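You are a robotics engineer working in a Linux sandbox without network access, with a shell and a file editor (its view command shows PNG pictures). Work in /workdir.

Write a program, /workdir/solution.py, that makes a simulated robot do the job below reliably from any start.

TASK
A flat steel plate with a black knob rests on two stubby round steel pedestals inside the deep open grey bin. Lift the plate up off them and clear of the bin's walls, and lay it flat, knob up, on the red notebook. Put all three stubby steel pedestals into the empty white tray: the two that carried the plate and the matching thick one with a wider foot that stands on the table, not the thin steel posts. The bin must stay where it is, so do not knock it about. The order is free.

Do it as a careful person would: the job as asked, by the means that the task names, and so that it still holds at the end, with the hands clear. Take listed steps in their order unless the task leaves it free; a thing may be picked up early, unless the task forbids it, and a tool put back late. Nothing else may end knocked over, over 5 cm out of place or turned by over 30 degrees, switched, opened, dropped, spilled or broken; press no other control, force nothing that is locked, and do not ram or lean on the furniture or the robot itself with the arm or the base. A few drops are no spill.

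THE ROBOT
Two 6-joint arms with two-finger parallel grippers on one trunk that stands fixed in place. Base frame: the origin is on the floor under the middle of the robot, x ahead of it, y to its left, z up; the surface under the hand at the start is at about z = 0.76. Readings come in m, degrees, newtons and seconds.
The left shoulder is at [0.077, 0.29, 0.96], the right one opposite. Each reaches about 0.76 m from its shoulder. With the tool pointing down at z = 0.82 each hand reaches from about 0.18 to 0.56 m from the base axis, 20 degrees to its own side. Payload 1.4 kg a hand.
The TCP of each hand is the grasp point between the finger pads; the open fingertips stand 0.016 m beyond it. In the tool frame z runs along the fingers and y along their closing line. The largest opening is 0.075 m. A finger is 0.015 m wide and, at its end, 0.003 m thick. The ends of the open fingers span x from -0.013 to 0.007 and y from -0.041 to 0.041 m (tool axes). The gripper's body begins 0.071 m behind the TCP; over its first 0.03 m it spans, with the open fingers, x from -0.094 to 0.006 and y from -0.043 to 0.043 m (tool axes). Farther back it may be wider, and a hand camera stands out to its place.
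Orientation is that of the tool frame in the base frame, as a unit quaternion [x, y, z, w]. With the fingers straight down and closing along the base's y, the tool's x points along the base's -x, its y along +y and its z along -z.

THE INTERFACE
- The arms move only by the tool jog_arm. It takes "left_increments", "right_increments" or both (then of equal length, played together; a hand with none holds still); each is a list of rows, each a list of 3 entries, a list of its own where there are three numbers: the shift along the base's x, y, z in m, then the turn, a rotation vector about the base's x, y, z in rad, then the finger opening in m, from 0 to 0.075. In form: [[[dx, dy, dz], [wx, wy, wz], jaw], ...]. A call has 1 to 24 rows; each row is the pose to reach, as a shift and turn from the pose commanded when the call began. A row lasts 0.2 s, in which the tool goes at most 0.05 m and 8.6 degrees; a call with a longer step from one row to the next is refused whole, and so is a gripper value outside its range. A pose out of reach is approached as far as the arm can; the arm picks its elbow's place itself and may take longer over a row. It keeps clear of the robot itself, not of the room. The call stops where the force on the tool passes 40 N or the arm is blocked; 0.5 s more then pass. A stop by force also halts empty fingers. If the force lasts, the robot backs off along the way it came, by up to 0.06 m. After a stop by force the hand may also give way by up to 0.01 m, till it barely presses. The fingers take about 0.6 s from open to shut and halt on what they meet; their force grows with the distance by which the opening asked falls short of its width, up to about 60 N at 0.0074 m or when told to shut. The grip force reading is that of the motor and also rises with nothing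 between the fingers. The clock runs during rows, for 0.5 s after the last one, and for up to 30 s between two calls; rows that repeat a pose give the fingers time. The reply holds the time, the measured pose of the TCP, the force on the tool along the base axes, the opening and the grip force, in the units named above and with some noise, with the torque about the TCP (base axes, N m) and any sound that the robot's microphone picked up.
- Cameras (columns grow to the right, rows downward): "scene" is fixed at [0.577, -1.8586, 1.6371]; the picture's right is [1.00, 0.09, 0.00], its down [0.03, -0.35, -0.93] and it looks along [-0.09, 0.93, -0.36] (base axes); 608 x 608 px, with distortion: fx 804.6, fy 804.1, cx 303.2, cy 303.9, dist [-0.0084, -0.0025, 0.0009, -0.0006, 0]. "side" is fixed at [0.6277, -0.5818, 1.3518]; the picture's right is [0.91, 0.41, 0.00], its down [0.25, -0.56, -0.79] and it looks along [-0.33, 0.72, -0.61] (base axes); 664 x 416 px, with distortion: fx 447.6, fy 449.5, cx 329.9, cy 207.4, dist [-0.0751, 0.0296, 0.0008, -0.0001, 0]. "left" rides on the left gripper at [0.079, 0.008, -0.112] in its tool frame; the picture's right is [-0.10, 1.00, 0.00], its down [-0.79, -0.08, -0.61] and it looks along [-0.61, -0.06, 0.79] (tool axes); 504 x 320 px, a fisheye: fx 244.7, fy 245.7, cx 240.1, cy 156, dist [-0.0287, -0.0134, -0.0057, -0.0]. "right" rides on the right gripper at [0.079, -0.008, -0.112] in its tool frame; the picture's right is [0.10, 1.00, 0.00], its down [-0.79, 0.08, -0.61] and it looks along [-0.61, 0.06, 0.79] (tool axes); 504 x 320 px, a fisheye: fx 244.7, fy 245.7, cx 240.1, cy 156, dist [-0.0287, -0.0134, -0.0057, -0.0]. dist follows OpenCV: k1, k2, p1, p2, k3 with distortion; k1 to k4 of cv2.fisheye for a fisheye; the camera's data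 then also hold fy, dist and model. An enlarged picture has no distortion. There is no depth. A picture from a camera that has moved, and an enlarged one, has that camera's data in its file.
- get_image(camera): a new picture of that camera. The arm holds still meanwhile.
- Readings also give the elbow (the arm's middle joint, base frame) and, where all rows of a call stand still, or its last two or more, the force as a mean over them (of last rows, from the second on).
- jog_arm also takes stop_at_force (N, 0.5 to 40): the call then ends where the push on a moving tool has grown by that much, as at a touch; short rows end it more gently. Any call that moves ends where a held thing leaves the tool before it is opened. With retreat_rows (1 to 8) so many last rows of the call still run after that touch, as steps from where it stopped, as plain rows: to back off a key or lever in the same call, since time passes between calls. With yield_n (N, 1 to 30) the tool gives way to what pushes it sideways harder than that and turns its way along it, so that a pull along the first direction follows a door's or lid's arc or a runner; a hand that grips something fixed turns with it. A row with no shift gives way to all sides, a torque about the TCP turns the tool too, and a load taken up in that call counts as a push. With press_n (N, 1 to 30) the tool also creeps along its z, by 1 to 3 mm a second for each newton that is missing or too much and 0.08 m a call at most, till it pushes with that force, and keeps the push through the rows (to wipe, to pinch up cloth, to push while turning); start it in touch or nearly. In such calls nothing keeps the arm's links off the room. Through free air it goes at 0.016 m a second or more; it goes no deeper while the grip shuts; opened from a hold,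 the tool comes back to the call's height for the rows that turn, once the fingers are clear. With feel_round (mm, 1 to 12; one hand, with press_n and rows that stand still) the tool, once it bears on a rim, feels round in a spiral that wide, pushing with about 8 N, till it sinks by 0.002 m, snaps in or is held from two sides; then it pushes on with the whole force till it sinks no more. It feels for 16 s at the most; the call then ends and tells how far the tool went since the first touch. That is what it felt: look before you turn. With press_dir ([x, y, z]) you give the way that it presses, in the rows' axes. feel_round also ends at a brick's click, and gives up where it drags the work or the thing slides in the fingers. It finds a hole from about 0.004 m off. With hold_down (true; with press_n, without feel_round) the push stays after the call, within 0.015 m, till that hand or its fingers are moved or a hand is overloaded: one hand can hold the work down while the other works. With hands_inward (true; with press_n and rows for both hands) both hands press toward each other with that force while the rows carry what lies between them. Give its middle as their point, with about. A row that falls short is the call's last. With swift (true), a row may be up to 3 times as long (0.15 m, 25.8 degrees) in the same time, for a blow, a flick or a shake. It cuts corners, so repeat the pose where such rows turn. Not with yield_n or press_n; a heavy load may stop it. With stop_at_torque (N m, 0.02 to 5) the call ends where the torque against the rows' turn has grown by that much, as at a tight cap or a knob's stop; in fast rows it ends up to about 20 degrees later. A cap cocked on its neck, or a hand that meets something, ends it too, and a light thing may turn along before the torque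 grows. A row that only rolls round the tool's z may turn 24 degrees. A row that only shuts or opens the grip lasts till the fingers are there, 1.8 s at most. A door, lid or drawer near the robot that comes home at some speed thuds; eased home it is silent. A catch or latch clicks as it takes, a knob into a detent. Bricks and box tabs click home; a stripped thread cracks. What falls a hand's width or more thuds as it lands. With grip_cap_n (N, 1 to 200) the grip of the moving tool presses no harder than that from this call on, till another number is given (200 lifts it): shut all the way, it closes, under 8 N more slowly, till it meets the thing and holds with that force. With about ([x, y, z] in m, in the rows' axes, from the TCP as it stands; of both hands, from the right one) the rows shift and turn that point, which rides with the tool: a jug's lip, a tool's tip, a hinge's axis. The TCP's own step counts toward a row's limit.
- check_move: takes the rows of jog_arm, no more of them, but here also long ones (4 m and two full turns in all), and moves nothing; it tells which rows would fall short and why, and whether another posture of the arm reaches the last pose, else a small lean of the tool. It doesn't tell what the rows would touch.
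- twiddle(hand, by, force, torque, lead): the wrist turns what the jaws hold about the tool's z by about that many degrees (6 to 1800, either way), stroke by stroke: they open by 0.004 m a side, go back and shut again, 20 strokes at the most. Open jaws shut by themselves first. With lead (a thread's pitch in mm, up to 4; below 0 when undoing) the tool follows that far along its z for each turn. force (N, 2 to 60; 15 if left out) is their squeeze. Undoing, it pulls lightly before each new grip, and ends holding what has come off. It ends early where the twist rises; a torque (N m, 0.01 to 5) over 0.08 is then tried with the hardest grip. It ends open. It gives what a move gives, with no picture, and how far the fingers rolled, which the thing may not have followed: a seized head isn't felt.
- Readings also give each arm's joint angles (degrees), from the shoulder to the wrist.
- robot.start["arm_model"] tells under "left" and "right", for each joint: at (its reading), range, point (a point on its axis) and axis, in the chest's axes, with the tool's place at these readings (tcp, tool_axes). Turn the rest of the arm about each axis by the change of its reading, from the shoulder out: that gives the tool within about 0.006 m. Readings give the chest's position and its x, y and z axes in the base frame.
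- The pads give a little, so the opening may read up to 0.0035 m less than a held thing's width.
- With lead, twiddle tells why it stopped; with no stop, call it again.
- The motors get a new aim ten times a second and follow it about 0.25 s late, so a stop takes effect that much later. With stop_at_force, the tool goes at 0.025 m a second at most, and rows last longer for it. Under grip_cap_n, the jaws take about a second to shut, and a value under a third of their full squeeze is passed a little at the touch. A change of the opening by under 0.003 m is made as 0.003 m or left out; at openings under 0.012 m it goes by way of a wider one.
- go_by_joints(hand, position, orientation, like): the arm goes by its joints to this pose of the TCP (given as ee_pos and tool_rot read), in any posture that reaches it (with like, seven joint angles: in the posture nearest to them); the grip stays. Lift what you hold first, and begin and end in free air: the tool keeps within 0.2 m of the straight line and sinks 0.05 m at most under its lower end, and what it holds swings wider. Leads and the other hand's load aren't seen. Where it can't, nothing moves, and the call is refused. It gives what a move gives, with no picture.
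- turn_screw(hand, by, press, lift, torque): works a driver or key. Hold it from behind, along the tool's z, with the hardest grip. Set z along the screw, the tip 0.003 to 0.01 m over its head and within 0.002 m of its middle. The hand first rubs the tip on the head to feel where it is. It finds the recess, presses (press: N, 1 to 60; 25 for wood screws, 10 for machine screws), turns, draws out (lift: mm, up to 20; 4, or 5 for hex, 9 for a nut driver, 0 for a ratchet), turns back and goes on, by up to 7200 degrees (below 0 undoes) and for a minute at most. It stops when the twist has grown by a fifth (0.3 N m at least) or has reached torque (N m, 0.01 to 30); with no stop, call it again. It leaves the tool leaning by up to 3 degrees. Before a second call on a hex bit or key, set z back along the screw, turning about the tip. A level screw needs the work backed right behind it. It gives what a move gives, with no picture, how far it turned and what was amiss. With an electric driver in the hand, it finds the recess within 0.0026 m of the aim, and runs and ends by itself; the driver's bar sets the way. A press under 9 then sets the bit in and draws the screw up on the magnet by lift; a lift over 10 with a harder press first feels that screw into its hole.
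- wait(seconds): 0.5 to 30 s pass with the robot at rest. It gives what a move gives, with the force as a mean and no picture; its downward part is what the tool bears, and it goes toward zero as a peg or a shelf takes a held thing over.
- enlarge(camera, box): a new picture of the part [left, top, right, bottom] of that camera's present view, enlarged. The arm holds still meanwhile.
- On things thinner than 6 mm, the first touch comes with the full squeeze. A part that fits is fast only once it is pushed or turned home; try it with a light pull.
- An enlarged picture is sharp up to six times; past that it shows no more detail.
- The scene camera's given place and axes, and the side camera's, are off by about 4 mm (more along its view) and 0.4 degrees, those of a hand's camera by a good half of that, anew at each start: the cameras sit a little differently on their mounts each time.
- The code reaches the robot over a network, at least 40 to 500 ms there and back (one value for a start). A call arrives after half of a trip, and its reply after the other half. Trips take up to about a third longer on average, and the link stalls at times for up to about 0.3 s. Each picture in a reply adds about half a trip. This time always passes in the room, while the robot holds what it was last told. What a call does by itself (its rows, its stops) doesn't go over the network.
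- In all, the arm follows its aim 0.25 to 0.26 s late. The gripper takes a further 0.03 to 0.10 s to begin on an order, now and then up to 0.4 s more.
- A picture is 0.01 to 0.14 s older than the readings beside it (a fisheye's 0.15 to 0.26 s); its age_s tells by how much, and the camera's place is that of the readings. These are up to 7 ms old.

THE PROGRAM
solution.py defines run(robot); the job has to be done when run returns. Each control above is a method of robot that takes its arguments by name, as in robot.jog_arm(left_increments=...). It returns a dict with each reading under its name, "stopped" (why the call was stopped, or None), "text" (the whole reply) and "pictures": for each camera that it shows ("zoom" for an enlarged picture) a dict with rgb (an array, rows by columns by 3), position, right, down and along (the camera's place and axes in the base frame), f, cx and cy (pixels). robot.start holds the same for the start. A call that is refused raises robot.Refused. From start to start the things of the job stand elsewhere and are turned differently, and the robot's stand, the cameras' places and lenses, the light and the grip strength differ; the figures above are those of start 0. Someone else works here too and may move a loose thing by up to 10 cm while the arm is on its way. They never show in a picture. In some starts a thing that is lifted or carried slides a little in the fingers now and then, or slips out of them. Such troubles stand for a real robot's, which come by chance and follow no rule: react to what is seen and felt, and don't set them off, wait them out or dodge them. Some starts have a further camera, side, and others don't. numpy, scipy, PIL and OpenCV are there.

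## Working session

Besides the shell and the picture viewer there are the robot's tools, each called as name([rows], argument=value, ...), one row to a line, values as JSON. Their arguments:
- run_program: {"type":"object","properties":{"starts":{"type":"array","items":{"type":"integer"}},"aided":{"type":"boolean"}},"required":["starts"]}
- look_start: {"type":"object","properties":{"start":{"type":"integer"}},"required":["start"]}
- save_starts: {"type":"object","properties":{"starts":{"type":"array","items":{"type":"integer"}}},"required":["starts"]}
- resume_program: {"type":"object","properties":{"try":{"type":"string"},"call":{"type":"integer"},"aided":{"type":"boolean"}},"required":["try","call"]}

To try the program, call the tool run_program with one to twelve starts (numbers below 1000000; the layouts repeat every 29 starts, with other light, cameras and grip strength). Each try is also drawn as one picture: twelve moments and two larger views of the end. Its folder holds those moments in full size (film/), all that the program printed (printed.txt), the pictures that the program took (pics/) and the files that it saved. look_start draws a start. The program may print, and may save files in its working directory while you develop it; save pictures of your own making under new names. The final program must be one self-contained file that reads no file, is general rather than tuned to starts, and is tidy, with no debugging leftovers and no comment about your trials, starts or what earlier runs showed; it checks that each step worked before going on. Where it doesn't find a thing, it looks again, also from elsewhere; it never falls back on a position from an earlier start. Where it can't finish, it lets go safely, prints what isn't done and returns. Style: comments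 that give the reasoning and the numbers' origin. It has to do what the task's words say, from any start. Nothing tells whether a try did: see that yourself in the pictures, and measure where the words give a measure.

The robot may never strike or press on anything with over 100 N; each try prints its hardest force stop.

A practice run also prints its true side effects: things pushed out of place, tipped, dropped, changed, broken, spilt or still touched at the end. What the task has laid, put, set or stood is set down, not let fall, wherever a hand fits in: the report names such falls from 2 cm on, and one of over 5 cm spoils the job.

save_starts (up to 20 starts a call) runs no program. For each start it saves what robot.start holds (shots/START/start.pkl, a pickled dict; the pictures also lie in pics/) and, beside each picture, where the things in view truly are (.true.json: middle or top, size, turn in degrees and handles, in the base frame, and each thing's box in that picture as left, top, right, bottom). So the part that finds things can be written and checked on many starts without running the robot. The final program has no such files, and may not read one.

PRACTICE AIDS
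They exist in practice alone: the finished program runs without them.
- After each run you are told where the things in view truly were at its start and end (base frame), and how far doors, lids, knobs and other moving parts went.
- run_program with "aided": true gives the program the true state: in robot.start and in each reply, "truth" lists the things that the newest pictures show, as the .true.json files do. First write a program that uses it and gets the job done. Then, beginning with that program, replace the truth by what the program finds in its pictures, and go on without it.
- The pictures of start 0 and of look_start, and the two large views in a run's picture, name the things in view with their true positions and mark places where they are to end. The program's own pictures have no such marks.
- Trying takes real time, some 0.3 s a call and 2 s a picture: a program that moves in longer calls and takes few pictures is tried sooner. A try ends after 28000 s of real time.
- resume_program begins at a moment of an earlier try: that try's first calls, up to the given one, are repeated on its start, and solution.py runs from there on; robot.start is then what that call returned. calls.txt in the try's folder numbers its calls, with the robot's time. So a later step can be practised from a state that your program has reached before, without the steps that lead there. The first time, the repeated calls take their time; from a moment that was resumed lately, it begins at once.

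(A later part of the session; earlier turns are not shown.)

```bash
cd /workdir; ls; wc -l src/*.py; cat src/a_head.py src/b_view.py src/c_arm.py
```

```text
build.sh
cache
dev_c.py
dev_cache.py
dev_cam.py
dev_cmd.py
dev_f1.py
dev_f2.py
dev_g1.py
dev_g2.py
dev_g3.py
dev_g4.py
dev_g5.py
dev_g6.py
dev_h1.py
dev_head.py
dev_kin.py
dev_lay.py
dev_log.py
dev_mont.py
dev_n.sh
dev_p1.py
dev_p2.py
dev_p3.py
dev_p4.py
dev_p5.py
dev_p6.py
dev_p7.py
dev_p8.py
dev_pl.py
dev_rep.py
dev_t1.py
dev_t10.py
dev_t2.py
dev_t3.py
dev_t4.py
dev_t5.py
dev_t6.py
dev_t7.py
dev_t8.py
dev_t9.py
dev_tr.py
dev_truth.py
dev_v1.py
dev_v2.py
dev_z1.py
dev_z2.py
pics
runs
shots
solution.py
src
src_old1
start0
v
  110 src/a_head.py
  130 src/b_view.py
  330 src/c_arm.py
  136 src/d_find.py
  210 src/d_things.py
  200 src/e_plan.py
  267 src/f_job.py
   19 src/z_dev_log.py
   15 src/z_dev_run.py
   26 src/z_dev_survey.py
 1443 total
"""Move a knobbed plate from a bin onto a notebook, and three pedestals into a tray."""
import copy
from typing import NamedTuple

import cv2
import numpy as np
from scipy.optimize import least_squares
from scipy.spatial.transform import Rotation as Rot

# --------------------------------------------------------------------------- sizes
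# Metres and radians throughout.  The sizes of the things are measured in calibrated pictures.
TABLE = 0.76                        # height of the bench top
PITCH = 0.025                       # spacing of its tapped holes (metric optical bench)
BIN_HALF = (0.073, 0.1155)          # to the middle of the 5 mm rim; the low wall is at -y
BIN_FLOOR, BIN_LOW_WALL, BIN_RIM = TABLE + 0.004, TABLE + 0.071, TABLE + 0.125
TRAY_HALF = (0.074, 0.054)          # to the middle of the 2 mm rim
TRAY_FLOOR, TRAY_RIM = TABLE + 0.004, TABLE + 0.018
BOOK_HALF, BOOK_TOP = (0.0733, 0.1045), TABLE + 0.013       # its red part, without the spiral
PLATE_HALF, PLATE_THICK = (0.058, 0.0825), 0.002
KNOB_R, KNOB_TOP = 0.0115, 0.028    # top: above the plate's underside
POST_R, FOOT_R, FOOT_H, POST_H = 0.0125, 0.016, 0.005, 0.038    # a pedestal

# The point between the pads, 12 mm from the finger ends and in the middle of their width
# (tool axes), at which a thing is held.  All planned poses are poses of this point.
GRIP = np.array([-0.003, 0.0, 0.004])
JAW_WIDE = 0.075
JAW_OPEN = 0.046                    # 10 mm of play a side; wider fingers would fill the bin
JAW_LOOSE = 0.040                   # enough to let go, between the tray's rims
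FREE_AIR = TABLE + 0.21             # from here up a hand is clear of everything
UP = np.array([0.0, 0.0, 1.0])


class Trouble(Exception):
    """A step didn't work out; the main loop looks again and decides anew."""


def turn(axis, angle):
    """Rotation matrices about one axis, for any array of angles."""
    cross = np.cross(np.eye(3), axis)
    angle = np.asarray(angle, float)[..., None, None]
    return np.eye(3) + np.sin(angle) * cross + (1 - np.cos(angle)) * (cross @ cross)


def rotvec(matrix):
    return Rot.from_matrix(matrix).as_rotvec()


def from_rotvec(vector):
    return Rot.from_rotvec(vector).as_matrix()


def apply(matrix, vector):
    return np.einsum("...ij,...j->...i", matrix, vector)


def wrap(value, period):
    return (value + period / 2) % period - period / 2


def grid(*axes):
    """All combinations of the axes' values, one a row."""
    return np.stack(np.meshgrid(*axes, indexing="ij"), -1).reshape(-1, len(axes))


def spread(half, step):
    """Values from -half to half, zero among them, about a step apart."""
    count = int(round(half / step))
    return np.arange(-count, count + 1) * half / max(count, 1)


def circle(radius, count):
    angles = np.linspace(0, 2 * np.pi, count, endpoint=False)
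    return radius * np.c_[np.cos(angles), np.sin(angles)]


def frame_axes(frame):
    """Orientation of frames (x, y, z, yaw, lean about x, lean about y) of things."""
    frame = np.asarray(frame)
    lean = np.concatenate([frame[..., 4:], 0 * frame[..., :1]], -1)
    return from_rotvec(lean) @ turn(UP, frame[..., 3])


def to_world(frame, points):
    return np.asarray(points) @ frame_axes(frame).swapaxes(-1, -2) + frame[..., None, :3]


def to_frame(frame, points):
    return (np.asarray(points)[..., :3] - frame[:3]) @ frame_axes(frame)


def tool_axes(pose):
    """Orientation of poses (x, y, z, heading, tilt, roll) of a hand.

    With all angles 0 the fingers point down and close along y.  A tilt swings them up
    towards the heading, which lengthens the arm's reach and keeps the closing line level,
    as upright cylinders need it.  A roll leans the hand sideways, away from a wall.
    """
    pose = np.asarray(pose)
    return (turn(UP, pose[..., 3]) @ turn([1, 0, 0], pose[..., 5]) @ turn([0, -1, 0], pose[..., 4])
            @ np.diag([-1.0, 1, -1]))


def in_hand(pose, points):
    """Where points, given in tool axes from the grip point, are in each of some poses."""
    return points @ tool_axes(pose).swapaxes(-1, -2) + pose[..., None, :3]


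def raised(pose, height):
    return pose + np.array([0, 0, height, 0, 0, 0])


# ------------------------------------------------------------------------- pictures
def edge_slopes(image):
    """The image's gradient, scaled so that faint and strong edges both have a length near 1."""
    slopes = np.dstack(np.gradient(cv2.GaussianBlur(image, (0, 0), 0.7))[::-1])
    strongest = cv2.blur(cv2.dilate(np.linalg.norm(slopes, axis=2), np.ones((3, 3))), (3, 3))
    return slopes / (strongest + 0.03)[..., None]              # 0.03 is just above the grain


class View:
    """A picture with its lens and its place in the world."""

    def __init__(self, picture):
        self.rgb = picture["rgb"]
        self.place = np.array(picture["position"], float)
        self.axes = from_rotvec(rotvec(np.array([picture[k] for k in ("right", "down", "along")]).T))
        self.focal = np.array([picture["f"], picture.get("fy", picture["f"])])
        self.centre = np.array([picture["cx"], picture["cy"]])
        self.fisheye = picture.get("model") == "fisheye"
        self.dist = np.array(picture.get("dist", np.zeros(5)), float)
        # Logarithms make contrasts independent of the light; the offset calms the grain
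        # in dark parts.
        self.grey = np.log(self.rgb.astype(np.float32).mean(2) + 12)
        self.clear = np.ones(self.grey.shape, np.float32)      # 0 where the own hand is
        self.holes = np.zeros((0, 2))                          # the bench's, from below the camera
        red, green, blue = np.moveaxis(np.log(self.rgb.astype(np.float32) + 12), -1, 0)
        # The notebook's red is 2 to 4 times its green and blue; under 1.4 is a warm light.
        redness = np.clip(red - np.maximum(green, blue), 0.35, 0.8)
        self.edges = {"grey": edge_slopes(self.grey), "red": edge_slopes(redness)}

    def project(self, points):
        """Pixels of world points; far outside the picture for those that the lens can't see."""
        x, y, z = np.moveaxis((points - self.place) @ self.axes, -1, 0)
        k = self.dist
        if self.fisheye:
            r = np.hypot(x, y) + 1e-9
            t = np.arctan2(r, z)
            scale = t * np.polyval([k[3], k[2], k[1], k[0], 1], t * t) / r
            u, v, seen = x * scale, y * scale, t < 1.1         # the lens's circle ends there
        else:
            a, b = x / np.maximum(z, 1e-3), y / np.maximum(z, 1e-3)
            r2 = a * a + b * b
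            scale = np.polyval([k[4], k[1], k[0], 1], r2)
            u = a * scale + 2 * k[2] * a * b + k[3] * (r2 + 2 * a * a)
            v = b * scale + 2 * k[3] * a * b + k[2] * (r2 + 2 * b * b)
            seen = (z > 0) & (r2 < 1.5)
        pixels = np.stack([u, v], -1) * self.focal + self.centre
        pixels[~seen] = -999
        return pixels.astype(np.float32)

    @staticmethod
    def sample(image, pixels):
        """Values of an image at a table of pixels; 0 outside."""
        return cv2.remap(image, pixels, None, cv2.INTER_LINEAR)

    def take_mask(self, wide):
        """An enlarged view has the hand wherever the wide one from the same place has it."""
        pixels = np.moveaxis(np.indices(self.grey.shape)[::-1], 0, -1)
        rays = np.dstack([(pixels - self.centre) / self.focal, np.ones(self.grey.shape)])
        self.clear = wide.sample(wide.clear, wide.project(wide.place + rays @ self.axes.T))

    def find_holes(self):
        """World places of small dark spots on the bench plane, as the view is posed now."""
        res = 0.0012
        steps = spread(0.36, res)
        middle = self.place[:2] + 0.15 * self.axes[:2, 2]
        plane = grid(middle[0] + steps, middle[1] + steps, [TABLE]).reshape(len(steps), -1, 3)
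        pixels = self.project(plane)
        top = cv2.GaussianBlur(self.sample(self.grey, pixels), (0, 0), 1.2)
        # Skip far and grazing parts, where one hole spacing covers under 4.5 pixels.
        a, b = np.gradient(pixels, axis=(0, 1))
        detail = (np.abs(a[..., 0] * b[..., 1] - a[..., 1] * b[..., 0])
                  / (np.sqrt((a * a + b * b).sum(-1)) + 1e-9))
        usable = (detail * PITCH / res > 4.5) & (self.sample(self.clear, pixels) > 0.99)
        usable = cv2.erode(usable.astype(np.uint8), np.ones((13, 13)), borderValue=0) > 0
        # A hole (6 mm) is darker than everything on a ring of 7.5 mm radius round it.
        ring = cv2.circle(np.zeros((13, 13), np.uint8), (6, 6), 6, 1)
        depth = cv2.erode(top, ring) - top
        i, j = np.nonzero(usable & (depth > 0.035) & (top == cv2.erode(top, np.ones((11, 11)))))

        def vertex(before, after):
            return 0.5 * (before - after) / np.maximum(before - 2 * top[i, j] + after, 1e-4)

        shift = np.c_[vertex(top[i - 1, j], top[i + 1, j]), vertex(top[i, j - 1], top[i, j + 1])]
        return plane[i, j] + np.c_[res * shift, np.zeros(len(i))]

    def lock(self, doubt):
        """Correct the view's pose so that the holes fall on whole multiples of the pitch.

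        `doubt` is how far the orientation may be off.  Of the solutions whole cells apart,
        the nearest is taken.  Tells whether it worked.
        """
        rays = self.find_holes() - self.place
        if len(rays) < 20:
            return False
        k = 2 * np.pi / PITCH
        # Coarse search: the right tilt, yaw and height bring all spots into one phase.  The
        # steps keep spots 0.2 m from the middle within a sixth of the pitch.
        yaws = spread(doubt, 0.022)
        heights = (self.place[2] - TABLE) * np.exp(spread(0.7 * doubt, 0.02))
        similarity = (np.exp(1j * yaws)[:, None] * heights * k).astype(np.complex64)
        best = (0, None)
        for tilt in grid(spread(doubt, 0.028), spread(doubt, 0.028), [0.0]):
            d = rays @ from_rotvec(tilt).T
            z = similarity[..., None] * ((d[:, 0] + 1j * d[:, 1]) / -d[:, 2]).astype(np.complex64)
            score = sum(np.hypot(np.cos(a).sum(-1), np.sin(a).sum(-1)) for a in (z.real, z.imag))
            i, j = np.unravel_index(score.argmax(), score.shape)
            if score[i, j] > best[0]:
                best = (score[i, j], np.r_[rotvec(turn(UP, yaws[i]) @ from_rotvec(tilt)),
                                           self.place[:2], TABLE + heights[j]])
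        x = best[1]                                            # added turn, and new place

        def spots(x):
            d = rays @ from_rotvec(x[:3]).T
            return x[3:5] + d[:, :2] * (TABLE - x[5]) / d[:, 2:]

        x[3:5] -= np.angle(np.exp(1j * k * spots(x)).sum(0)) / k
        for gate in (0.005, 0.003, 0.0025):
            holes = PITCH * np.round(spots(x) / PITCH)
            fits = np.linalg.norm(spots(x) - holes, axis=1) < gate
            # The weak prior only decides what a narrow patch of holes leaves open.
            x = least_squares(lambda x: np.r_[(spots(x) - holes)[fits].ravel() / 0.001,
                                              np.r_[x[:3], 3 * (x[5] - self.place[2])] * 3 / doubt],
                              x, loss="soft_l1", x_scale=0.01).x
        if fits.sum() < max(20, 0.3 * len(rays)):              # chance would fit 3 %
            return False
        self.axes, self.place = from_rotvec(x[:3]) @ self.axes, x[3:]
        self.holes = holes[fits] - self.place[:2]
        return True


# ----------------------------------------------------------------------------- arms
class Chain:
    """Kinematics of one arm as its motors see it, from the robot's own description."""

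    def __init__(self, start, side):
        model = start["arm_model"][side]
        real = np.linalg.norm(model["axis"], axis=1) > 0.5     # one listed joint is a dummy
        chest, origin = np.array(start["chest axes"]).T, np.array(start["chest position"])
        self.rest = np.radians(model["at"])[real]
        self.limits = np.radians(model["range"])[real]
        self.points = np.array(model["point"])[real] @ chest.T + origin
        self.axes = np.array(model["axis"])[real] @ chest.T
        self.axes /= np.linalg.norm(self.axes, axis=1, keepdims=True)
        self.tool = from_rotvec(rotvec(chest @ np.array(model["tool_axes"]).T))
        self.grip = chest @ model["tcp"] + origin + self.tool @ GRIP

    def forward(self, q):
        """Grip point, tool axes and the joints' points, for any array of joint angles."""
        rotation, shift, joints = np.eye(3), np.zeros(np.shape(q)[:-1] + (3,)), []
        for k, (point, axis) in enumerate(zip(self.points, self.axes)):
            joints.append(apply(rotation, point) + shift)
            rotation = rotation @ turn(axis, q[..., k] - self.rest[k])
            shift = joints[-1] - apply(rotation, point)
        return apply(rotation, self.grip) + shift, rotation @ self.tool, np.stack(joints, -2)

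    def inverse(self, grip, axes):
        """Joint angles (elbow up) and the stretch left in the arm, below 0 if out of reach.

        A vertical joint turns a plane with three parallel joints; the last two axes meet in
        that plane, at the wrist.  Points of the plane are complex numbers, outward + i up.
        """
        base, shoulder, elbow, knuckle, fifth, sixth = self.points
        swing, roll, across = self.axes[4], self.axes[5], self.axes[1]
        outward = np.cross(across, UP)
        wrist = sixth + roll * ((fifth - sixth) @ roll)

        def planar(point):
            return (point - base) @ outward + 1j * point[..., 2]

        def angle(a, b, axis):
            return np.arctan2(np.cross(a, b) @ axis, (a * b).sum(-1) - (a @ axis) * (b @ axis))

        goal = grip + apply(axes, self.tool.T @ (wrist - self.grip))
        azimuth = angle(outward, goal - base, UP)
        back = turn(UP, -azimuth)
        rest = back @ axes @ self.tool.T                       # what joints 2 to 6 must turn
        pointing, upright = apply(rest, roll), np.cross(swing, across)
        upright *= np.sign(upright @ roll)
        q5 = (np.arcsin(np.clip(pointing @ across, -1, 1)) - np.arcsin(roll @ across)) \
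            * np.sign(np.cross(swing, upright) @ across)
        pitch = angle(upright, pointing, across)
        q6 = angle(swing, apply(turn(swing, -q5) @ turn(across, -pitch) @ rest, swing), roll)
        upper, fore = planar(elbow) - planar(shoulder), planar(knuckle) - planar(elbow)
        span = (planar(apply(back, goal - base) + base) - planar(shoulder)
                - (planar(wrist) - planar(knuckle)) * np.exp(-1j * pitch))
        cosine = (abs(span) ** 2 + abs(upper) ** 2 - abs(fore) ** 2) / (2 * abs(span * upper))
        upper_now = abs(upper) * np.exp(1j * (np.angle(span) + np.arccos(np.clip(cosine, -1, 1))))
        q2, q23 = np.angle(upper / upper_now), np.angle(fore / (span - upper_now))
        change = np.stack([azimuth * self.axes[0, 2], q2, q23 - q2, pitch - q23, q5, q6], -1)
        return self.rest + change, abs(upper) + abs(fore) - abs(span)


def hand_shape(jaw):
    """Balls (x, y, z, radius) that outline the hand, in tool axes from the grip point.

    Taken from pictures of the hand: a finger is a triangle that widens to x = -0.094 and
    thickens to 24 mm; behind it come the rail, the round motor and the camera's stalk.
    """
    balls = []
    for z in np.linspace(0.016, -0.064, 11):
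        front = np.interp(-z, [-0.016, 0.008, 0.028, 0.04, 0.048], [-0.01, -0.026, -0.045, -0.064, -0.094])
        thick = np.interp(-z, [-0.016, 0.012, 0.05], [0.003, 0.007, 0.024])
        for x in np.linspace(front, 0.007, 2 + int((0.007 - front) / 0.014)):
            balls += [(x, side * (jaw / 2 + y), z, 0) for side in (-1, 1) for y in (0, thick)]
    balls += [(x, y, -0.08, 0.011) for x, y in grid(np.linspace(-0.085, -0.003, 7), spread(0.033, 0.014))
              if abs(y) > 0.03 or abs(x + 0.044) > 0.04]
    balls += [(-0.044, 0, z, 0.031) for z in np.linspace(-0.1, -0.2, 6)]
    balls += [(x, 0, -0.122, 0.01) for x in np.linspace(-0.01, 0.07, 9)]
    balls += [(0.086, y, -0.121, 0.016) for y in (-0.01, 0.01)]
    return np.array(balls) - np.r_[GRIP, 0]


class Arm:
    """One arm with its camera, calibrated against the bench's holes as it works.

    The true hand is up to 8 degrees and 2 cm from where it is read.  Offsets of the six
    joints, a small motion of the base and a small turn of the camera explain that to about
    a millimetre; these 15 numbers are fitted anew after every picture.
    """

    # Expected sizes of the 15 errors: joints (largest in the wrist), base turn, base shift
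    # (which also takes up where the grid of holes begins), camera turn.
    ERROR_SIZES = np.r_[[0.015] * 3, 0.05, 0.04, 0.06, [0.015] * 3, 0.025, 0.025, 0.012, [0.004] * 3]
    PIVOT = np.array([0.4, 0.0, TABLE])

    def __init__(self, robot, side):
        self.robot, self.side = robot, side
        self.chain = Chain(robot.start, side)
        # It waits beside its shoulder, clear of the other arm's work, and watches from there.
        outward = 1 if side == "left" else -1
        self.parking = np.array([0.26, 0.45 * outward, FREE_AIR + 0.03, -0.7 * outward, 0.5, 0])
        self.errors = np.zeros(15)
        self.sightings = []                 # (joint angles, true place and axes of the camera)
        self.cells_known = False
        self.reply = robot.start
        self.command = self.joints()        # the joint angles last asked for
        self.bias = 0                       # what is added to them against friction and sag
        self.jaw = JAW_WIDE
        grip, axes, _ = self.chain.forward(self.command)
        self.view = View(robot.start["pictures"][side])
        self.given_mount = (self.view.place - grip) @ axes     # the camera in tool axes
        self.mount_axes = axes.T @ self.view.axes
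        self.mount = self.given_mount

    # ---- readings and calibration
    def width(self):
        return self.reply[self.side + "_gripper_width"]

    def holds(self):
        return self.jaw == 0 and self.width() > 0.01

    def joints(self):
        axes = Rot.from_quat(self.reply[self.side + "_tool_rot"]).as_matrix()
        return self.chain.inverse(self.reply[self.side + "_ee_pos"] + axes @ GRIP, axes)[0]

    def true_tool(self, q, errors=None):
        errors = self.errors if errors is None else errors
        grip, axes, _ = self.chain.forward(q + errors[:6])
        base = from_rotvec(errors[6:9])
        return apply(base, grip - self.PIVOT) + self.PIVOT + errors[9:12], base @ axes

    def pose(self):
        """Where the hand truly is."""
        grip, axes = self.true_tool(self.joints())
        heading = np.arctan2(-axes[0, 1], axes[1, 1])
        return np.r_[grip, heading, np.arctan2(-axes[2, 0], -axes[2, 2]), np.arcsin(axes[2, 1])]

    def solve(self, poses):
        """Joint readings for true poses, and what is left of the reach and the joints' ranges."""
        back = from_rotvec(-self.errors[6:9])
        grip = apply(back, poses[..., :3] - self.errors[9:12] - self.PIVOT) + self.PIVOT
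        q, stretch = self.chain.inverse(grip, back @ tool_axes(poses))
        q = q - self.errors[:6]
        play = np.minimum(q - self.chain.limits[:, 0], self.chain.limits[:, 1] - q).min(-1)
        # The readings must be within reach as well as the truth; 0.2 m is the hand's length.
        stretch = np.minimum(stretch, self.chain.inverse(*self.chain.forward(q)[:2])[1])
        return q, np.minimum(stretch, 0.2 * play)

    def misfit(self, errors):
        """How far the tool is from where each picture puts it: shift and turn."""
        q, places, axes = (np.array(column) for column in zip(*self.sightings))
        seen = axes @ self.mount_axes.T
        grip, tool = self.true_tool(q, errors)
        return np.c_[grip - (places - seen @ self.mount),
                     rotvec(tool @ from_rotvec(errors[12:]) @ seen.swapaxes(1, 2))]

    def calibrate(self):
        # A picture gives the pose to about 1 mm and 0.003 rad.  The hand moves on from its
        # newest one, so that counts most.
        weights = np.outer([1] * (len(self.sightings) - 1) + [3],
                           [self.cells_known / 0.001] * 2 + [1 / 0.001] + [1 / 0.003] * 3)
        self.errors = least_squares(lambda errors: np.r_[(weights * self.misfit(errors)).ravel(), errors / self.ERROR_SIZES],
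                                    self.errors, x_scale=self.ERROR_SIZES).x

    def count_cells(self):
        """Put the first pictures in the right cells of the grid, which holes alone can't tell.

        Their heights and orientations calibrate the arm well enough for that.
        """
        self.calibrate()
        gaps = self.misfit(self.errors)[:, :2] / PITCH
        common = np.angle(np.exp(2j * np.pi * gaps).sum(0)) / (2 * np.pi)
        print("   cells", (gaps - common).round(2).tolist())  # DEV
        for (_, place, _), cells in zip(self.sightings, np.round(gaps - common)):
            place[:2] += PITCH * cells                         # in place, so that the views follow
        self.cells_known = True
        self.calibrate()

    def renumber(self, offset):
        """Move this arm's world, with its views, by whole cells."""
        self.errors[9:11] += offset
        for _, place, _ in self.sightings:
            place[:2] += offset

    def fit_mount(self, views):
        """Find the camera's true place on the hand from the outlines of the wide open fingers.

        It is up to 7 mm from the given one, which would shift every grasp by as much.
        """
        outline, outward = [], []
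        for side in (-1, 1):
            for z in np.linspace(0.012, -0.046, 16):           # the outer edge of the back
                thick = np.interp(-z, [-0.012, 0.012, 0.046], [0.0023, 0.0062, 0.0204])
                outline.append((0.007, side * (JAW_WIDE / 2 + thick), z))
                outward.append((0, side, 0.3))
            for z, x, y in np.linspace((0.012, -0.011, 0.0006), (-0.026, -0.043, 0.002), 12):
                outline.append((x, side * (JAW_WIDE / 2 + y), z))      # the inner sloping edge
                outward.append((0, -side, 0))
        outline, outward = np.array(outline) - GRIP, 0.0007 * np.array(outward)
        mount = self.given_mount
        for step in (0.001, 0.00025):
            mounts = mount + grid(*[spread(9 * step, step)] * 3)
            score = 0
            for view in filter(lambda view: view.fisheye, views):
                grey = cv2.GaussianBlur(view.grey, (0, 0), 1)
                outer, inner = (view.sample(grey, view.project(
                    (edge - mounts[:, None]) @ self.mount_axes @ view.axes.T + view.place))
                    for edge in (outline + outward, outline - outward))
                score = score + np.tanh((outer - inner) / 0.6).mean(1)     # fingers are dark
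            mount = mounts[score.argmax()]
        self.mount = mount

    def look(self, target=None):
        """Take a picture, find its true pose and improve the calibration with it.

        Gives that view and, of a target, also an enlarged one.
        """
        picture = self.robot.get_image(camera=self.side)["pictures"][self.side]
        view = View(picture)
        read_axes = view.axes
        tool = view.axes @ self.mount_axes.T
        q = self.chain.inverse(view.place - tool @ self.given_mount, tool)[0]
        grip, axes = self.true_tool(q)
        view.place, view.axes = self.camera(grip, axes)
        self.mask_hand(view, grip, axes)
        doubt = (0.18, 0.07, 0.04, 0.01)[min(len(self.sightings), 3)]
        if view.lock(doubt):
            self.sightings.append((q, view.place, view.axes))
            print(f"   [{self.side} lock {len(view.holes)}]", (-1e3 * self.misfit(self.errors)[-1]).round(1))  # DEV
            self.calibrate()
        self.view = view
        if target is None:
            return [view]
        # 200 pixels span the tray or the bin's floor, and come back over twice as sharp.
        middle = np.clip(view.project(target[None])[0], 100, np.subtract(view.grey.shape[::-1], 101))
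        part = [int(middle[k] + side) for side in (-100, 100) for k in (0, 1)]
        close = View(self.robot.enlarge(camera=self.side, box=part)["pictures"]["zoom"])
        close.place, close.axes = view.place, view.axes @ read_axes.T @ close.axes
        close.take_mask(view)
        return [view, close]

    def camera(self, grip, axes):
        """Place and axes of the camera for a true pose of the tool."""
        axes = axes @ from_rotvec(self.errors[12:])
        return grip + axes @ self.mount, axes @ self.mount_axes

    def view_from(self, pose):
        """The last view as if taken in another pose, to tell what would show from there."""
        view = copy.copy(self.view)
        view.place, view.axes = self.camera(pose[:3], tool_axes(pose))
        return view

    def mask_hand(self, view, grip, axes):
        """Mark the parts of the picture that the fingers and their rail hide."""
        balls = hand_shape(self.width())
        fingers = balls[balls[:, 3] == 0, :3]
        rail = grid([-0.094, 0.006], spread(0.045, 0.015), [-0.06, -0.09]) - GRIP
        for part in (fingers[fingers[:, 1] > 0], fingers[fingers[:, 1] < 0], rail):
            pixels = view.project(grip + part @ axes.T)
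            cv2.fillConvexPoly(view.clear, cv2.convexHull(pixels[pixels[:, 0] > -999].astype(np.int32)), 0)
        view.clear = cv2.erode(view.clear, np.ones((9, 9)), borderValue=0)

    # ---- motion
    def play(self, angles, step=0.02, rest=1):
        """Command a list of joint angles, in rows of at most `step` metres and 0.1 rad."""
        rows = [self.command]
        for q in angles:
            grips, axes, _ = self.chain.forward(np.array([rows[-1], q]))
            length = max(np.linalg.norm(grips[1] - grips[0]) / step,
                         np.linalg.norm(rotvec(axes[1] @ axes[0].T)) / 0.1)
            rows += list(np.linspace(rows[-1], q, int(length + 0.95) + 1)[1:]) or [q]
        rows = rows[1:] + [rows[-1]] * rest                    # the arm trails by over a row
        for first in range(0, len(rows), 24):
            batch = np.array([self.command] + rows[first:first + 24])
            grips, axes, _ = self.chain.forward(batch)
            tcp = grips - axes @ GRIP
            increments = [[(p - tcp[0]).tolist(), rotvec(a @ axes[0].T).tolist(), self.jaw]
                          for p, a in zip(tcp[1:], axes[1:])]
            self.reply = self.robot.jog_arm(**{self.side + "_increments": increments})
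            if self.reply["stopped"]:
                self.command, self.bias = self.joints(), 0
                raise Trouble(f"the {self.side} arm {self.reply['stopped']}")
            self.command = batch[-1]

    def follow(self, poses, step=0.02, rest=1):
        """Go through true poses on straight lines, and make sure of having got there."""
        self.play(self.solve(densify(np.array(poses), step)[1:])[0] + self.bias, step, rest)
        # Friction and a load leave it up to 15 mm off; twice that, and it has met something.
        if np.linalg.norm(self.pose()[:3] - poses[-1][:3]) > 0.03:
            raise Trouble(f"the {self.side} arm is held back")

    def make_up(self, pose):
        """Friction and sag leave the hand short of a pose: add what is missing from now on."""
        goal = self.solve(pose)[0]
        self.bias = self.command + 0.8 * (goal - self.joints()) - goal
        return goal

    def settle(self, pose, tolerance=0.001):
        for _ in range(4):
            if np.linalg.norm(self.pose()[:3] - pose[:3]) < tolerance:
                break
            self.play([self.make_up(pose) + self.bias], rest=0)

    def creep(self, poses):
        """Follow a narrow way, making up for the errors after every second pose."""
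        for first in range(0, len(poses) - 1, 2):
            self.follow(poses[first:first + 3], 0.011, rest=0)
            print("      creep", (1e3 * (self.pose() - poses[first:first + 3][-1])).round(1), self.width())  # DEV
            self.make_up(poses[first:first + 3][-1])

    def fly(self, *poses):
        """A quick move through free air."""
        self.bias = 0
        self.follow([self.pose(), *poses], 0.03, rest=2)

    def set_jaw(self, opening):
        self.jaw = opening
        self.play([self.command], rest=2)


def densify(poses, step, turn_step=0.1):
    """Poses along a polyline, no more than a step apart in place and in angle."""
    change = np.diff(poses, axis=0)
    lengths = np.maximum(np.linalg.norm(change[:, :3], axis=1) / step,
                         np.linalg.norm(change[:, 3:], axis=1) / turn_step)
    along = np.r_[0, np.cumsum(lengths + 1e-9)]
    marks = np.linspace(0, along[-1], int(along[-1]) + 2)
    return np.stack([np.interp(marks, along, column) for column in poses.T], -1)
```

```bash
cd /workdir; cat src/d_find.py src/d_things.py
```

```text
# ------------------------------------------------------------------- finding things
# A shape is a table of points on a thing's edges, in its own frame: place, direction, and
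# whether the point belongs to a round outline, which is the same from whichever side it is seen.
def line(start, end, step, round_=False):
    length = np.linalg.norm(np.subtract(end, start))
    points = np.linspace(start, end, 2 + int(length / step))
    return np.c_[points, np.tile(np.r_[np.subtract(end, start) / length, round_], (len(points), 1))]


def box(half, z, step=0.005):
    """The four sides of a level rectangle, the one at -y first."""
    corners = [(x * half[0], y * half[1], z) for x, y in ((-1, -1), (1, -1), (1, 1), (-1, 1), (-1, -1))]
    return [line(a, b, step) for a, b in zip(corners, corners[1:])]


def arc(radius, z, count, half=np.pi):
    """A level circle, or that part of it which faces the viewer."""
    angles = half * (2 * np.arange(count) + 1 - count) / count
    x, y, one = np.cos(angles), np.sin(angles), np.ones(count)
    return np.c_[radius * x, radius * y, z * one, -y, x, 0 * one, one]


def flanks(radius, low, high):
    return [line((0, y, low), (0, y, high), 0.003, True) for y in (-radius, radius)]


def behind_walls(bin_, eye, points):
    """Whether a wall of the bin stands between the eye and each point."""
    eye = to_frame(bin_, eye)
    rays = to_frame(bin_, points) - eye + 1e-9
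    hidden = False
    for k, side, top in ((0, -1, BIN_RIM), (0, 1, BIN_RIM), (1, 1, BIN_RIM), (1, -1, BIN_LOW_WALL)):
        share = (side * BIN_HALF[k] - eye[k]) / rays[..., k]
        hidden = hidden | ((0 < share) & (share < 1) & (eye[2] + share * rays[..., 2] < top - bin_[2])
                           & (abs(eye[1 - k] + share * rays[..., 1 - k]) < BIN_HALF[1 - k]))
    return hidden


class Finder:
    """Finds shapes in views that have their true poses, minding what the bin hides."""

    def __init__(self, views, bin_=None, channel="grey"):
        self.views, self.bin, self.channel = views, bin_, channel

    def sight(self, view, points):
        """Pixels of points, and how much the view counts there: by its detail, if they show."""
        pixels = view.project(points)
        detail = 1e-6 * view.focal.prod() / ((points - view.place) ** 2).sum(-1)   # pixels a mm2
        weight = view.sample(view.clear, pixels) * np.minimum(detail, 1)
        if self.bin is not None:
            weight[behind_walls(self.bin, view.place, points)] = 0
        return pixels, weight

    def edge_map(self, xs, ys, z, power=2):
        """How clearly the views agree on an edge at each place of a level plane.

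        Only edges that truly lie at that height fall on the same place in all views.  The
        channels are cosine and sine of the edge's angle times `power`, so disordered edges
        cancel out.  At 2 it doesn't matter which side is dark; steel mirrors its surroundings.
        """
        plane = grid(xs, ys, [z]).reshape(len(xs), len(ys), 3)
        total, weights = 0, 0
        for view in self.views:
            pixels, weight = self.sight(view, plane)
            slopes = view.sample(view.edges[self.channel], pixels)
            a, b = np.gradient(pixels, axis=(0, 1))
            along = 1j * (a * slopes).sum(-1) - (b * slopes).sum(-1)       # dark on its left
            total = total + weight * np.linalg.norm(slopes, axis=-1) * (along / (abs(along) + 1e-9)) ** power
            weights = weights + weight
        return (np.dstack([total.real, total.imag]) / (weights + 0.15)[..., None]).astype(np.float32)

    def scan(self, shape, area, heights, yaws, count=1, power=2):
        """The best few frames, 2 cm apart, of a shape's level edges on a 2 mm raster."""
        res, shape = 0.002, shape[shape[:, 5] == 0]
        size = int(np.hypot(*shape[:, :2].T).max() / res) + 2
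        xs, ys = (np.arange(low - res * size, high + res * size, res) for low, high in area)
        frames = grid(xs[size:-size], ys[size:-size], [0], [0], [0], [0])
        best = np.full(len(frames), -np.inf)
        for height in heights:
            layers = [(self.edge_map(xs, ys, height + z, power), shape[shape[:, 2] == z])
                      for z in np.unique(shape[:, 2])]
            for yaw in yaws:
                scores = 0
                for edges, layer in layers:
                    cells = np.round(layer[:, :3] @ turn(UP, yaw)[:2].T / res).astype(int) + size
                    angles = power * (np.arctan2(layer[:, 4], layer[:, 3]) + yaw)
                    stencil = np.zeros((2 * size + 1, 2 * size + 1, 2), np.float32)
                    np.add.at(stencil, tuple(cells.T), np.c_[np.cos(angles), np.sin(angles)])
                    scores = scores + cv2.matchTemplate(edges, stencil, cv2.TM_CCORR).ravel()
                frames[scores > best, 2:4] = height, yaw
                best = np.maximum(best, scores)
        found = []
        for _ in range(count):
            found.append(frames[best.argmax()])
            best[np.linalg.norm(frames[:, :2] - found[-1][:2], axis=1) < 0.02] = -np.inf
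        return np.array(found)

    def score(self, shape, frames):
        """How well the pictures' edges follow a shape in each frame: 0 by chance, 1 at best."""
        axes = frame_axes(frames)
        total, weights = 0, 0
        for view in self.views:
            eye = apply(axes.swapaxes(1, 2), view.place - frames[:, :3])
            facing = axes @ turn(UP, np.arctan2(eye[:, 1], eye[:, 0]))
            points, along = (np.where(shape[:, 6:] > 0, part @ facing.swapaxes(1, 2), part @ axes.swapaxes(1, 2))
                             for part in (shape[:, :3], shape[:, 3:6]))
            points += frames[:, None, :3]
            pixels, weight = self.sight(view, points)
            u, v = np.moveaxis(view.project(points + 0.001 * along) - pixels, -1, 0)
            a, b = np.moveaxis(view.sample(view.edges[self.channel], pixels), -1, 0)
            fit = ((a * v - b * u) ** 2 - (a * u + b * v) ** 2) / (np.hypot(a, b) * (u * u + v * v) + 1e-9)
            total, weights = total + (weight * fit).mean(1), weights + weight.mean(1)
        return total / (weights + 0.15)

    def fit(self, shape, frames, freedom):
        """The best (score, frame) near some frames: vary the best ones by less and less."""
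        dice = np.random.default_rng(0)
        for scale in np.geomspace(1, 0.12, 3 + np.count_nonzero(freedom)):
            best = frames[np.argsort(-self.score(shape, frames))[:12]]
            frames = np.r_[best, np.resize(best, (150, 6)) + scale * dice.normal(0, freedom, (150, 6))]
        scores = self.score(shape, frames)
        return scores.max(), frames[scores.argmax()]


def grid_offset(views, others):
    """The whole cells by which two arms' views disagree; holes alone can't tell them."""
    xs, ys = np.arange(0.25, 0.75, PITCH / 10), np.arange(-0.3, 0.5, PITCH / 10)
    scores = 0
    for channel in ("grey", "red"):                            # the tray and the notebook
        ours, theirs = (Finder(group, None, channel).edge_map(xs, ys, TRAY_RIM - 0.003)
                        for group in (views, others))
        scores = scores + cv2.matchTemplate(ours, theirs[30:-30, 30:-30], cv2.TM_CCORR)[::10, ::10]
    print("offset scores", np.sort(scores.ravel())[::-1][:4].round())  # DEV
    return PITCH * (np.array(np.unravel_index(scores.argmax(), scores.shape)) - 3)


# --------------------------------------------------------------------------- things
def bin_shape():
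    """The rim's three high sides, the ledge inside the back one, and the low wall's top."""
    x, y = BIN_HALF
    rim, low = BIN_RIM - TABLE - 0.002, BIN_LOW_WALL - TABLE - 0.001
    return np.concatenate([*box((x + 0.001, y + 0.0015), rim)[1:], box((x, y - 0.0055), rim)[2],
                           box((x, y - 0.004), low)[0]])


BIN_SHAPE = bin_shape()
TRAY_SHAPE = np.concatenate(box(TRAY_HALF, TRAY_RIM - TABLE - 0.003, 0.004))
BOOK_SHAPE = np.concatenate(box(BOOK_HALF, BOOK_TOP - TABLE - 0.003))


class Thing:
    """Something to be carried.  Its frame stands on the middle of its underside."""

    def __init__(self, frame):
        self.frame = np.array(frame, float)

    def axis(self):
        return frame_axes(self.frame)[:, 2]

    def up(self):
        """The direction in the thing that is to point up when it is set down."""
        return self.axis()

    def lean(self):
        return np.arccos(np.clip(self.up()[2], -1, 1))

    def grip(self):
        """What leans does so towards a wall, so it is taken a few millimetres from there."""
        return self.frame[:3] + (self.GRIP_HEIGHT - 0.008) * self.axis() + 0.008 * UP

    def hull(self):
        """The points that could catch on something, from the grip point, once it is level."""
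        return (self.BASE - to_frame(self.frame, self.grip())) @ turn(UP, self.frame[3]).T


class Plate(Thing):
    NAME, WIDTHS = "plate", (2 * KNOB_R - 0.006, 2 * KNOB_R + 0.004)
    GRIP_HEIGHT = KNOB_TOP - 0.006      # on the knob's head, the finger ends 1 cm off the plate
    SKEW = 0.4
    BASE = grid(spread(PLATE_HALF[0], 0.01), spread(PLATE_HALF[1], 0.01), [0])
    KNOB = np.concatenate([arc(KNOB_R, KNOB_TOP, 24), *flanks(KNOB_R, 0.006, KNOB_TOP - 0.002)])
    SHAPE = np.concatenate([*box(PLATE_HALF, PLATE_THICK, 0.007), KNOB])

    def blocks(self):
        return [block(self.frame, (0, 0), PLATE_HALF, self.frame[2] + PLATE_THICK - 0.005),
                block(self.frame, (0, 0), (0, 0), self.frame[2] + KNOB_TOP, KNOB_R)]


class Pedestal(Thing):
    NAME, WIDTHS = "pedestal", (2 * POST_R - 0.006, 2 * FOOT_R + 0.003)
    GRIP_HEIGHT = POST_H - 0.010        # well above its centre of mass, so it hangs upright
    SKEW = 0.8
    BASE = arc(FOOT_R, 0, 24)[:, :3]
    # The top with the screw in its middle, the shaft, and the foot; the edges are chamfered.
    SHAPE = np.concatenate([arc(POST_R - 0.0008, POST_H, 28), arc(0.0028, POST_H, 8),
                            *flanks(POST_R - 0.0005, FOOT_H + 0.003, POST_H - 0.002),
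                            arc(FOOT_R - 0.0005, 0.001, 16, 1.5)])

    def blocks(self):
        return [block(self.frame, (0, 0), (0, 0), self.frame[2] + POST_H, (POST_R + FOOT_R) / 2)]


class FallenPedestal(Pedestal):
    """It rests on the rims of its foot and its top, and is carried as it lies."""

    SKEW = 0.5
    LEAN = np.pi / 2 + (FOOT_R - POST_R) / (POST_H - FOOT_H)
    # Seen from above, with the foot at the origin and the top along x.
    PLAN = np.concatenate([line((FOOT_H, y, 0), (POST_H, y, 0), 0.002) for y in (-POST_R, POST_R)]
                          + [line((x, -r, 0), (x, r, 0), 0.002) for x, r in ((0, FOOT_R), (POST_H, POST_R))])

    def up(self):
        return UP

    def grip(self):
        # Clear of the foot, and 5 mm above the axis to keep the finger ends off the floor.
        return self.frame[:3] + 0.023 * self.axis() + 0.005 * UP

    def hull(self):
        return to_world(self.frame, np.r_[self.BASE, arc(POST_R, POST_H, 24)[:, :3]]) - self.grip()

    def blocks(self):
        x, y, _ = self.axis()
        plan = np.r_[self.frame[:3], np.arctan2(y, x)]
        return [block(plan, (POST_H / 2, 0), (POST_H / 2 - 0.01, 0.004), self.frame[2] + FOOT_R, 0.01)]


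def inside(frame, half, points):
    return (abs(to_frame(frame, points)[..., :2]) < half).all(-1)


class Scene:
    """Where everything is, as last seen.

    The least scores lie between what the things and what their best look-alikes reach.
    """

    AREA = ((0.26, 0.7), (-0.5, 0.45))                         # the bench within the arms' reach
    HALF_TURN = np.radians(np.arange(0, 180, 3))

    def __init__(self):
        self.bin = self.tray = self.book = self.plate = None
        self.pedestals = []
        self.bare = set()                   # the cells of the bench whose holes have been seen

    def things(self):
        return [thing for thing in (self.plate, *self.pedestals) if thing]

    def in_bin(self, point):
        return inside(self.bin, BIN_HALF, point)

    def in_tray(self, thing):
        """Within the rim, and no higher than the floor of the tray would bear it."""
        grip = thing.grip()
        return inside(self.tray, np.subtract(TRAY_HALF, 0.01), grip) and grip[2] < TRAY_FLOOR + POST_H

    def far_edge(self):
        """Beyond this x the bench holds other people's gear.

        A hand or the plate sticks out 0.1 m from the grip point, and no more is needed.
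        """
        return max(self.bin[0], self.tray[0], self.book[0]) + 0.12

    def find(self, finder, name, shape, yaws, least, known):
        """The frame of something that stands flat on the bench."""
        freedom = [0.0015, 0.0015, 0, 0.02, 0, 0]
        score, frame = (0, None) if known is None else finder.fit(shape, known[None], freedom)
        if score < 1.5 * least:
            score, frame = finder.fit(shape, finder.scan(shape, self.AREA, [TABLE], yaws, 3), freedom)
        print("  ", name, round(float(score), 2), frame.round(4)[:4])  # DEV
        if score < least:
            raise Trouble(f"the {name} isn't in sight")
        return frame

    def update(self, views):
        for view in views:
            self.bare |= set(map(tuple, np.round((view.holes + view.place[:2]) / PITCH).astype(int)))
        self.bin = self.find(Finder(views), "bin", BIN_SHAPE, np.r_[self.HALF_TURN, self.HALF_TURN - np.pi], 0.25, self.bin)
        self.book = self.find(Finder(views, self.bin, "red"), "notebook", BOOK_SHAPE, self.HALF_TURN, 0.2, self.book)
        finder = Finder(views, self.bin)
        self.plate = self.find_plate(finder)
        if self.tray is None or not inside(self.plate.frame, PLATE_HALF, self.tray):
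            self.tray = self.find(finder, "tray", TRAY_SHAPE, self.HALF_TURN, 0.28, self.tray)
        self.pedestals = self.find_pedestals(finder)

    def find_plate(self, finder):
        """Level on its pedestals or on something low, or else leaning near where it last was."""
        def level(area, z):
            return finder.scan(Plate.SHAPE, area, [z], self.HALF_TURN)

        def leaning():
            # Round each dark spot of the knob's size, try the turns that leave the plate's
            # lowest corner between the bench and the pedestals' tops.
            area = np.add.outer((self.plate.frame if self.plate else self.bin)[:2], (-0.12, 0.12))
            turns = grid([0], [0], [0], np.arange(0, np.pi, 0.1), spread(1, 0.1), spread(1, 0.1))
            turns = turns[np.hypot(*turns[:, 4:].T) < 1.02]
            turns[:, :3] = -Plate.GRIP_HEIGHT * frame_axes(turns)[:, :, 2]
            lowest = to_world(turns, Plate.SHAPE[:, :3])[..., 2].min(1)
            for z in np.arange(0.025, 0.12, 0.006):
                for spot in finder.scan(arc(KNOB_R + 0.001, 0, 40), area, [TABLE + z], [0], 2, power=1):
                    frames = spot + turns[abs(z + lowest - POST_H / 2) < POST_H / 2 + 0.006]
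                    yield from frames[np.argsort(-finder.score(Plate.SHAPE[::3], frames))[:10]]

        best, best_frame = 0, None
        for guesses in (level(np.add.outer(self.bin[:2], (-0.04, 0.04)), BIN_FLOOR + POST_H),
                        level(self.AREA, BOOK_TOP + 0.002), level(self.AREA, TABLE), leaning()):
            _, frame = finder.fit(Plate.SHAPE, np.array(list(guesses)), [0.003] * 3 + [0.04] * 3)
            score, frame = finder.fit(Plate.SHAPE, frame[None], [0.001] * 3 + [0.015] * 3)
            # The bin, the tray and the notebook have straight edges too, but no knob.
            knob = finder.score(Plate.KNOB, frame[None])[0]
            print("   plate", round(float(score), 2), round(float(knob), 2), frame.round(4))  # DEV
            if min(score, knob) > best:
                best, best_frame = min(score, knob), frame
            if best > 0.4:                                     # beyond doubt
                break
        if best < 0.3:
            raise Trouble("the plate isn't in sight")
        best_frame[4:] *= np.hypot(*best_frame[4:]) > 0.05     # less than 3 degrees is noise
        return Plate(best_frame)

    def find_pedestals(self, finder):
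        """The three best matches, standing or else fallen, that aren't something else."""
        area = ((self.AREA[0][0], self.far_edge() - 0.02), self.AREA[1])

        def fallen():
            for x, y, z, yaw, *_ in finder.scan(FallenPedestal.PLAN, area, [TABLE + FOOT_R], np.arange(0, 6.2, 0.15), 10):
                yield x, y, z + 0.002, 0, -FallenPedestal.LEAN * np.sin(yaw), FallenPedestal.LEAN * np.cos(yaw)

        found = []
        for kind, guesses, freedom in (
                (Pedestal, finder.scan(Pedestal.SHAPE, area, [TABLE + 0.002], [0], 10), [0.0015] * 3 + [0] * 3),
                (FallenPedestal, fallen(), [0.002] * 3 + [0, 0.1, 0.1])):
            if len(found) >= (1 if self.in_bin(self.plate.frame) else 3):
                break
            fits = [finder.fit(kind.SHAPE, np.array([guess]), freedom) for guess in guesses]
            for score, frame in sorted(fits, key=lambda fit: -fit[0]):
                thing = kind(frame)
                # The knob has much the same size as a pedestal.
                if inside(self.plate.frame, PLATE_HALF, thing.grip()):
                    continue
                print("  ", kind.__name__, round(float(score), 2), frame.round(4))  # DEV
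                if score > 0.27 and all(np.linalg.norm(thing.grip() - other.grip()) > 0.022 for other in found):
                    found.append(thing)
        return found[:3]
```

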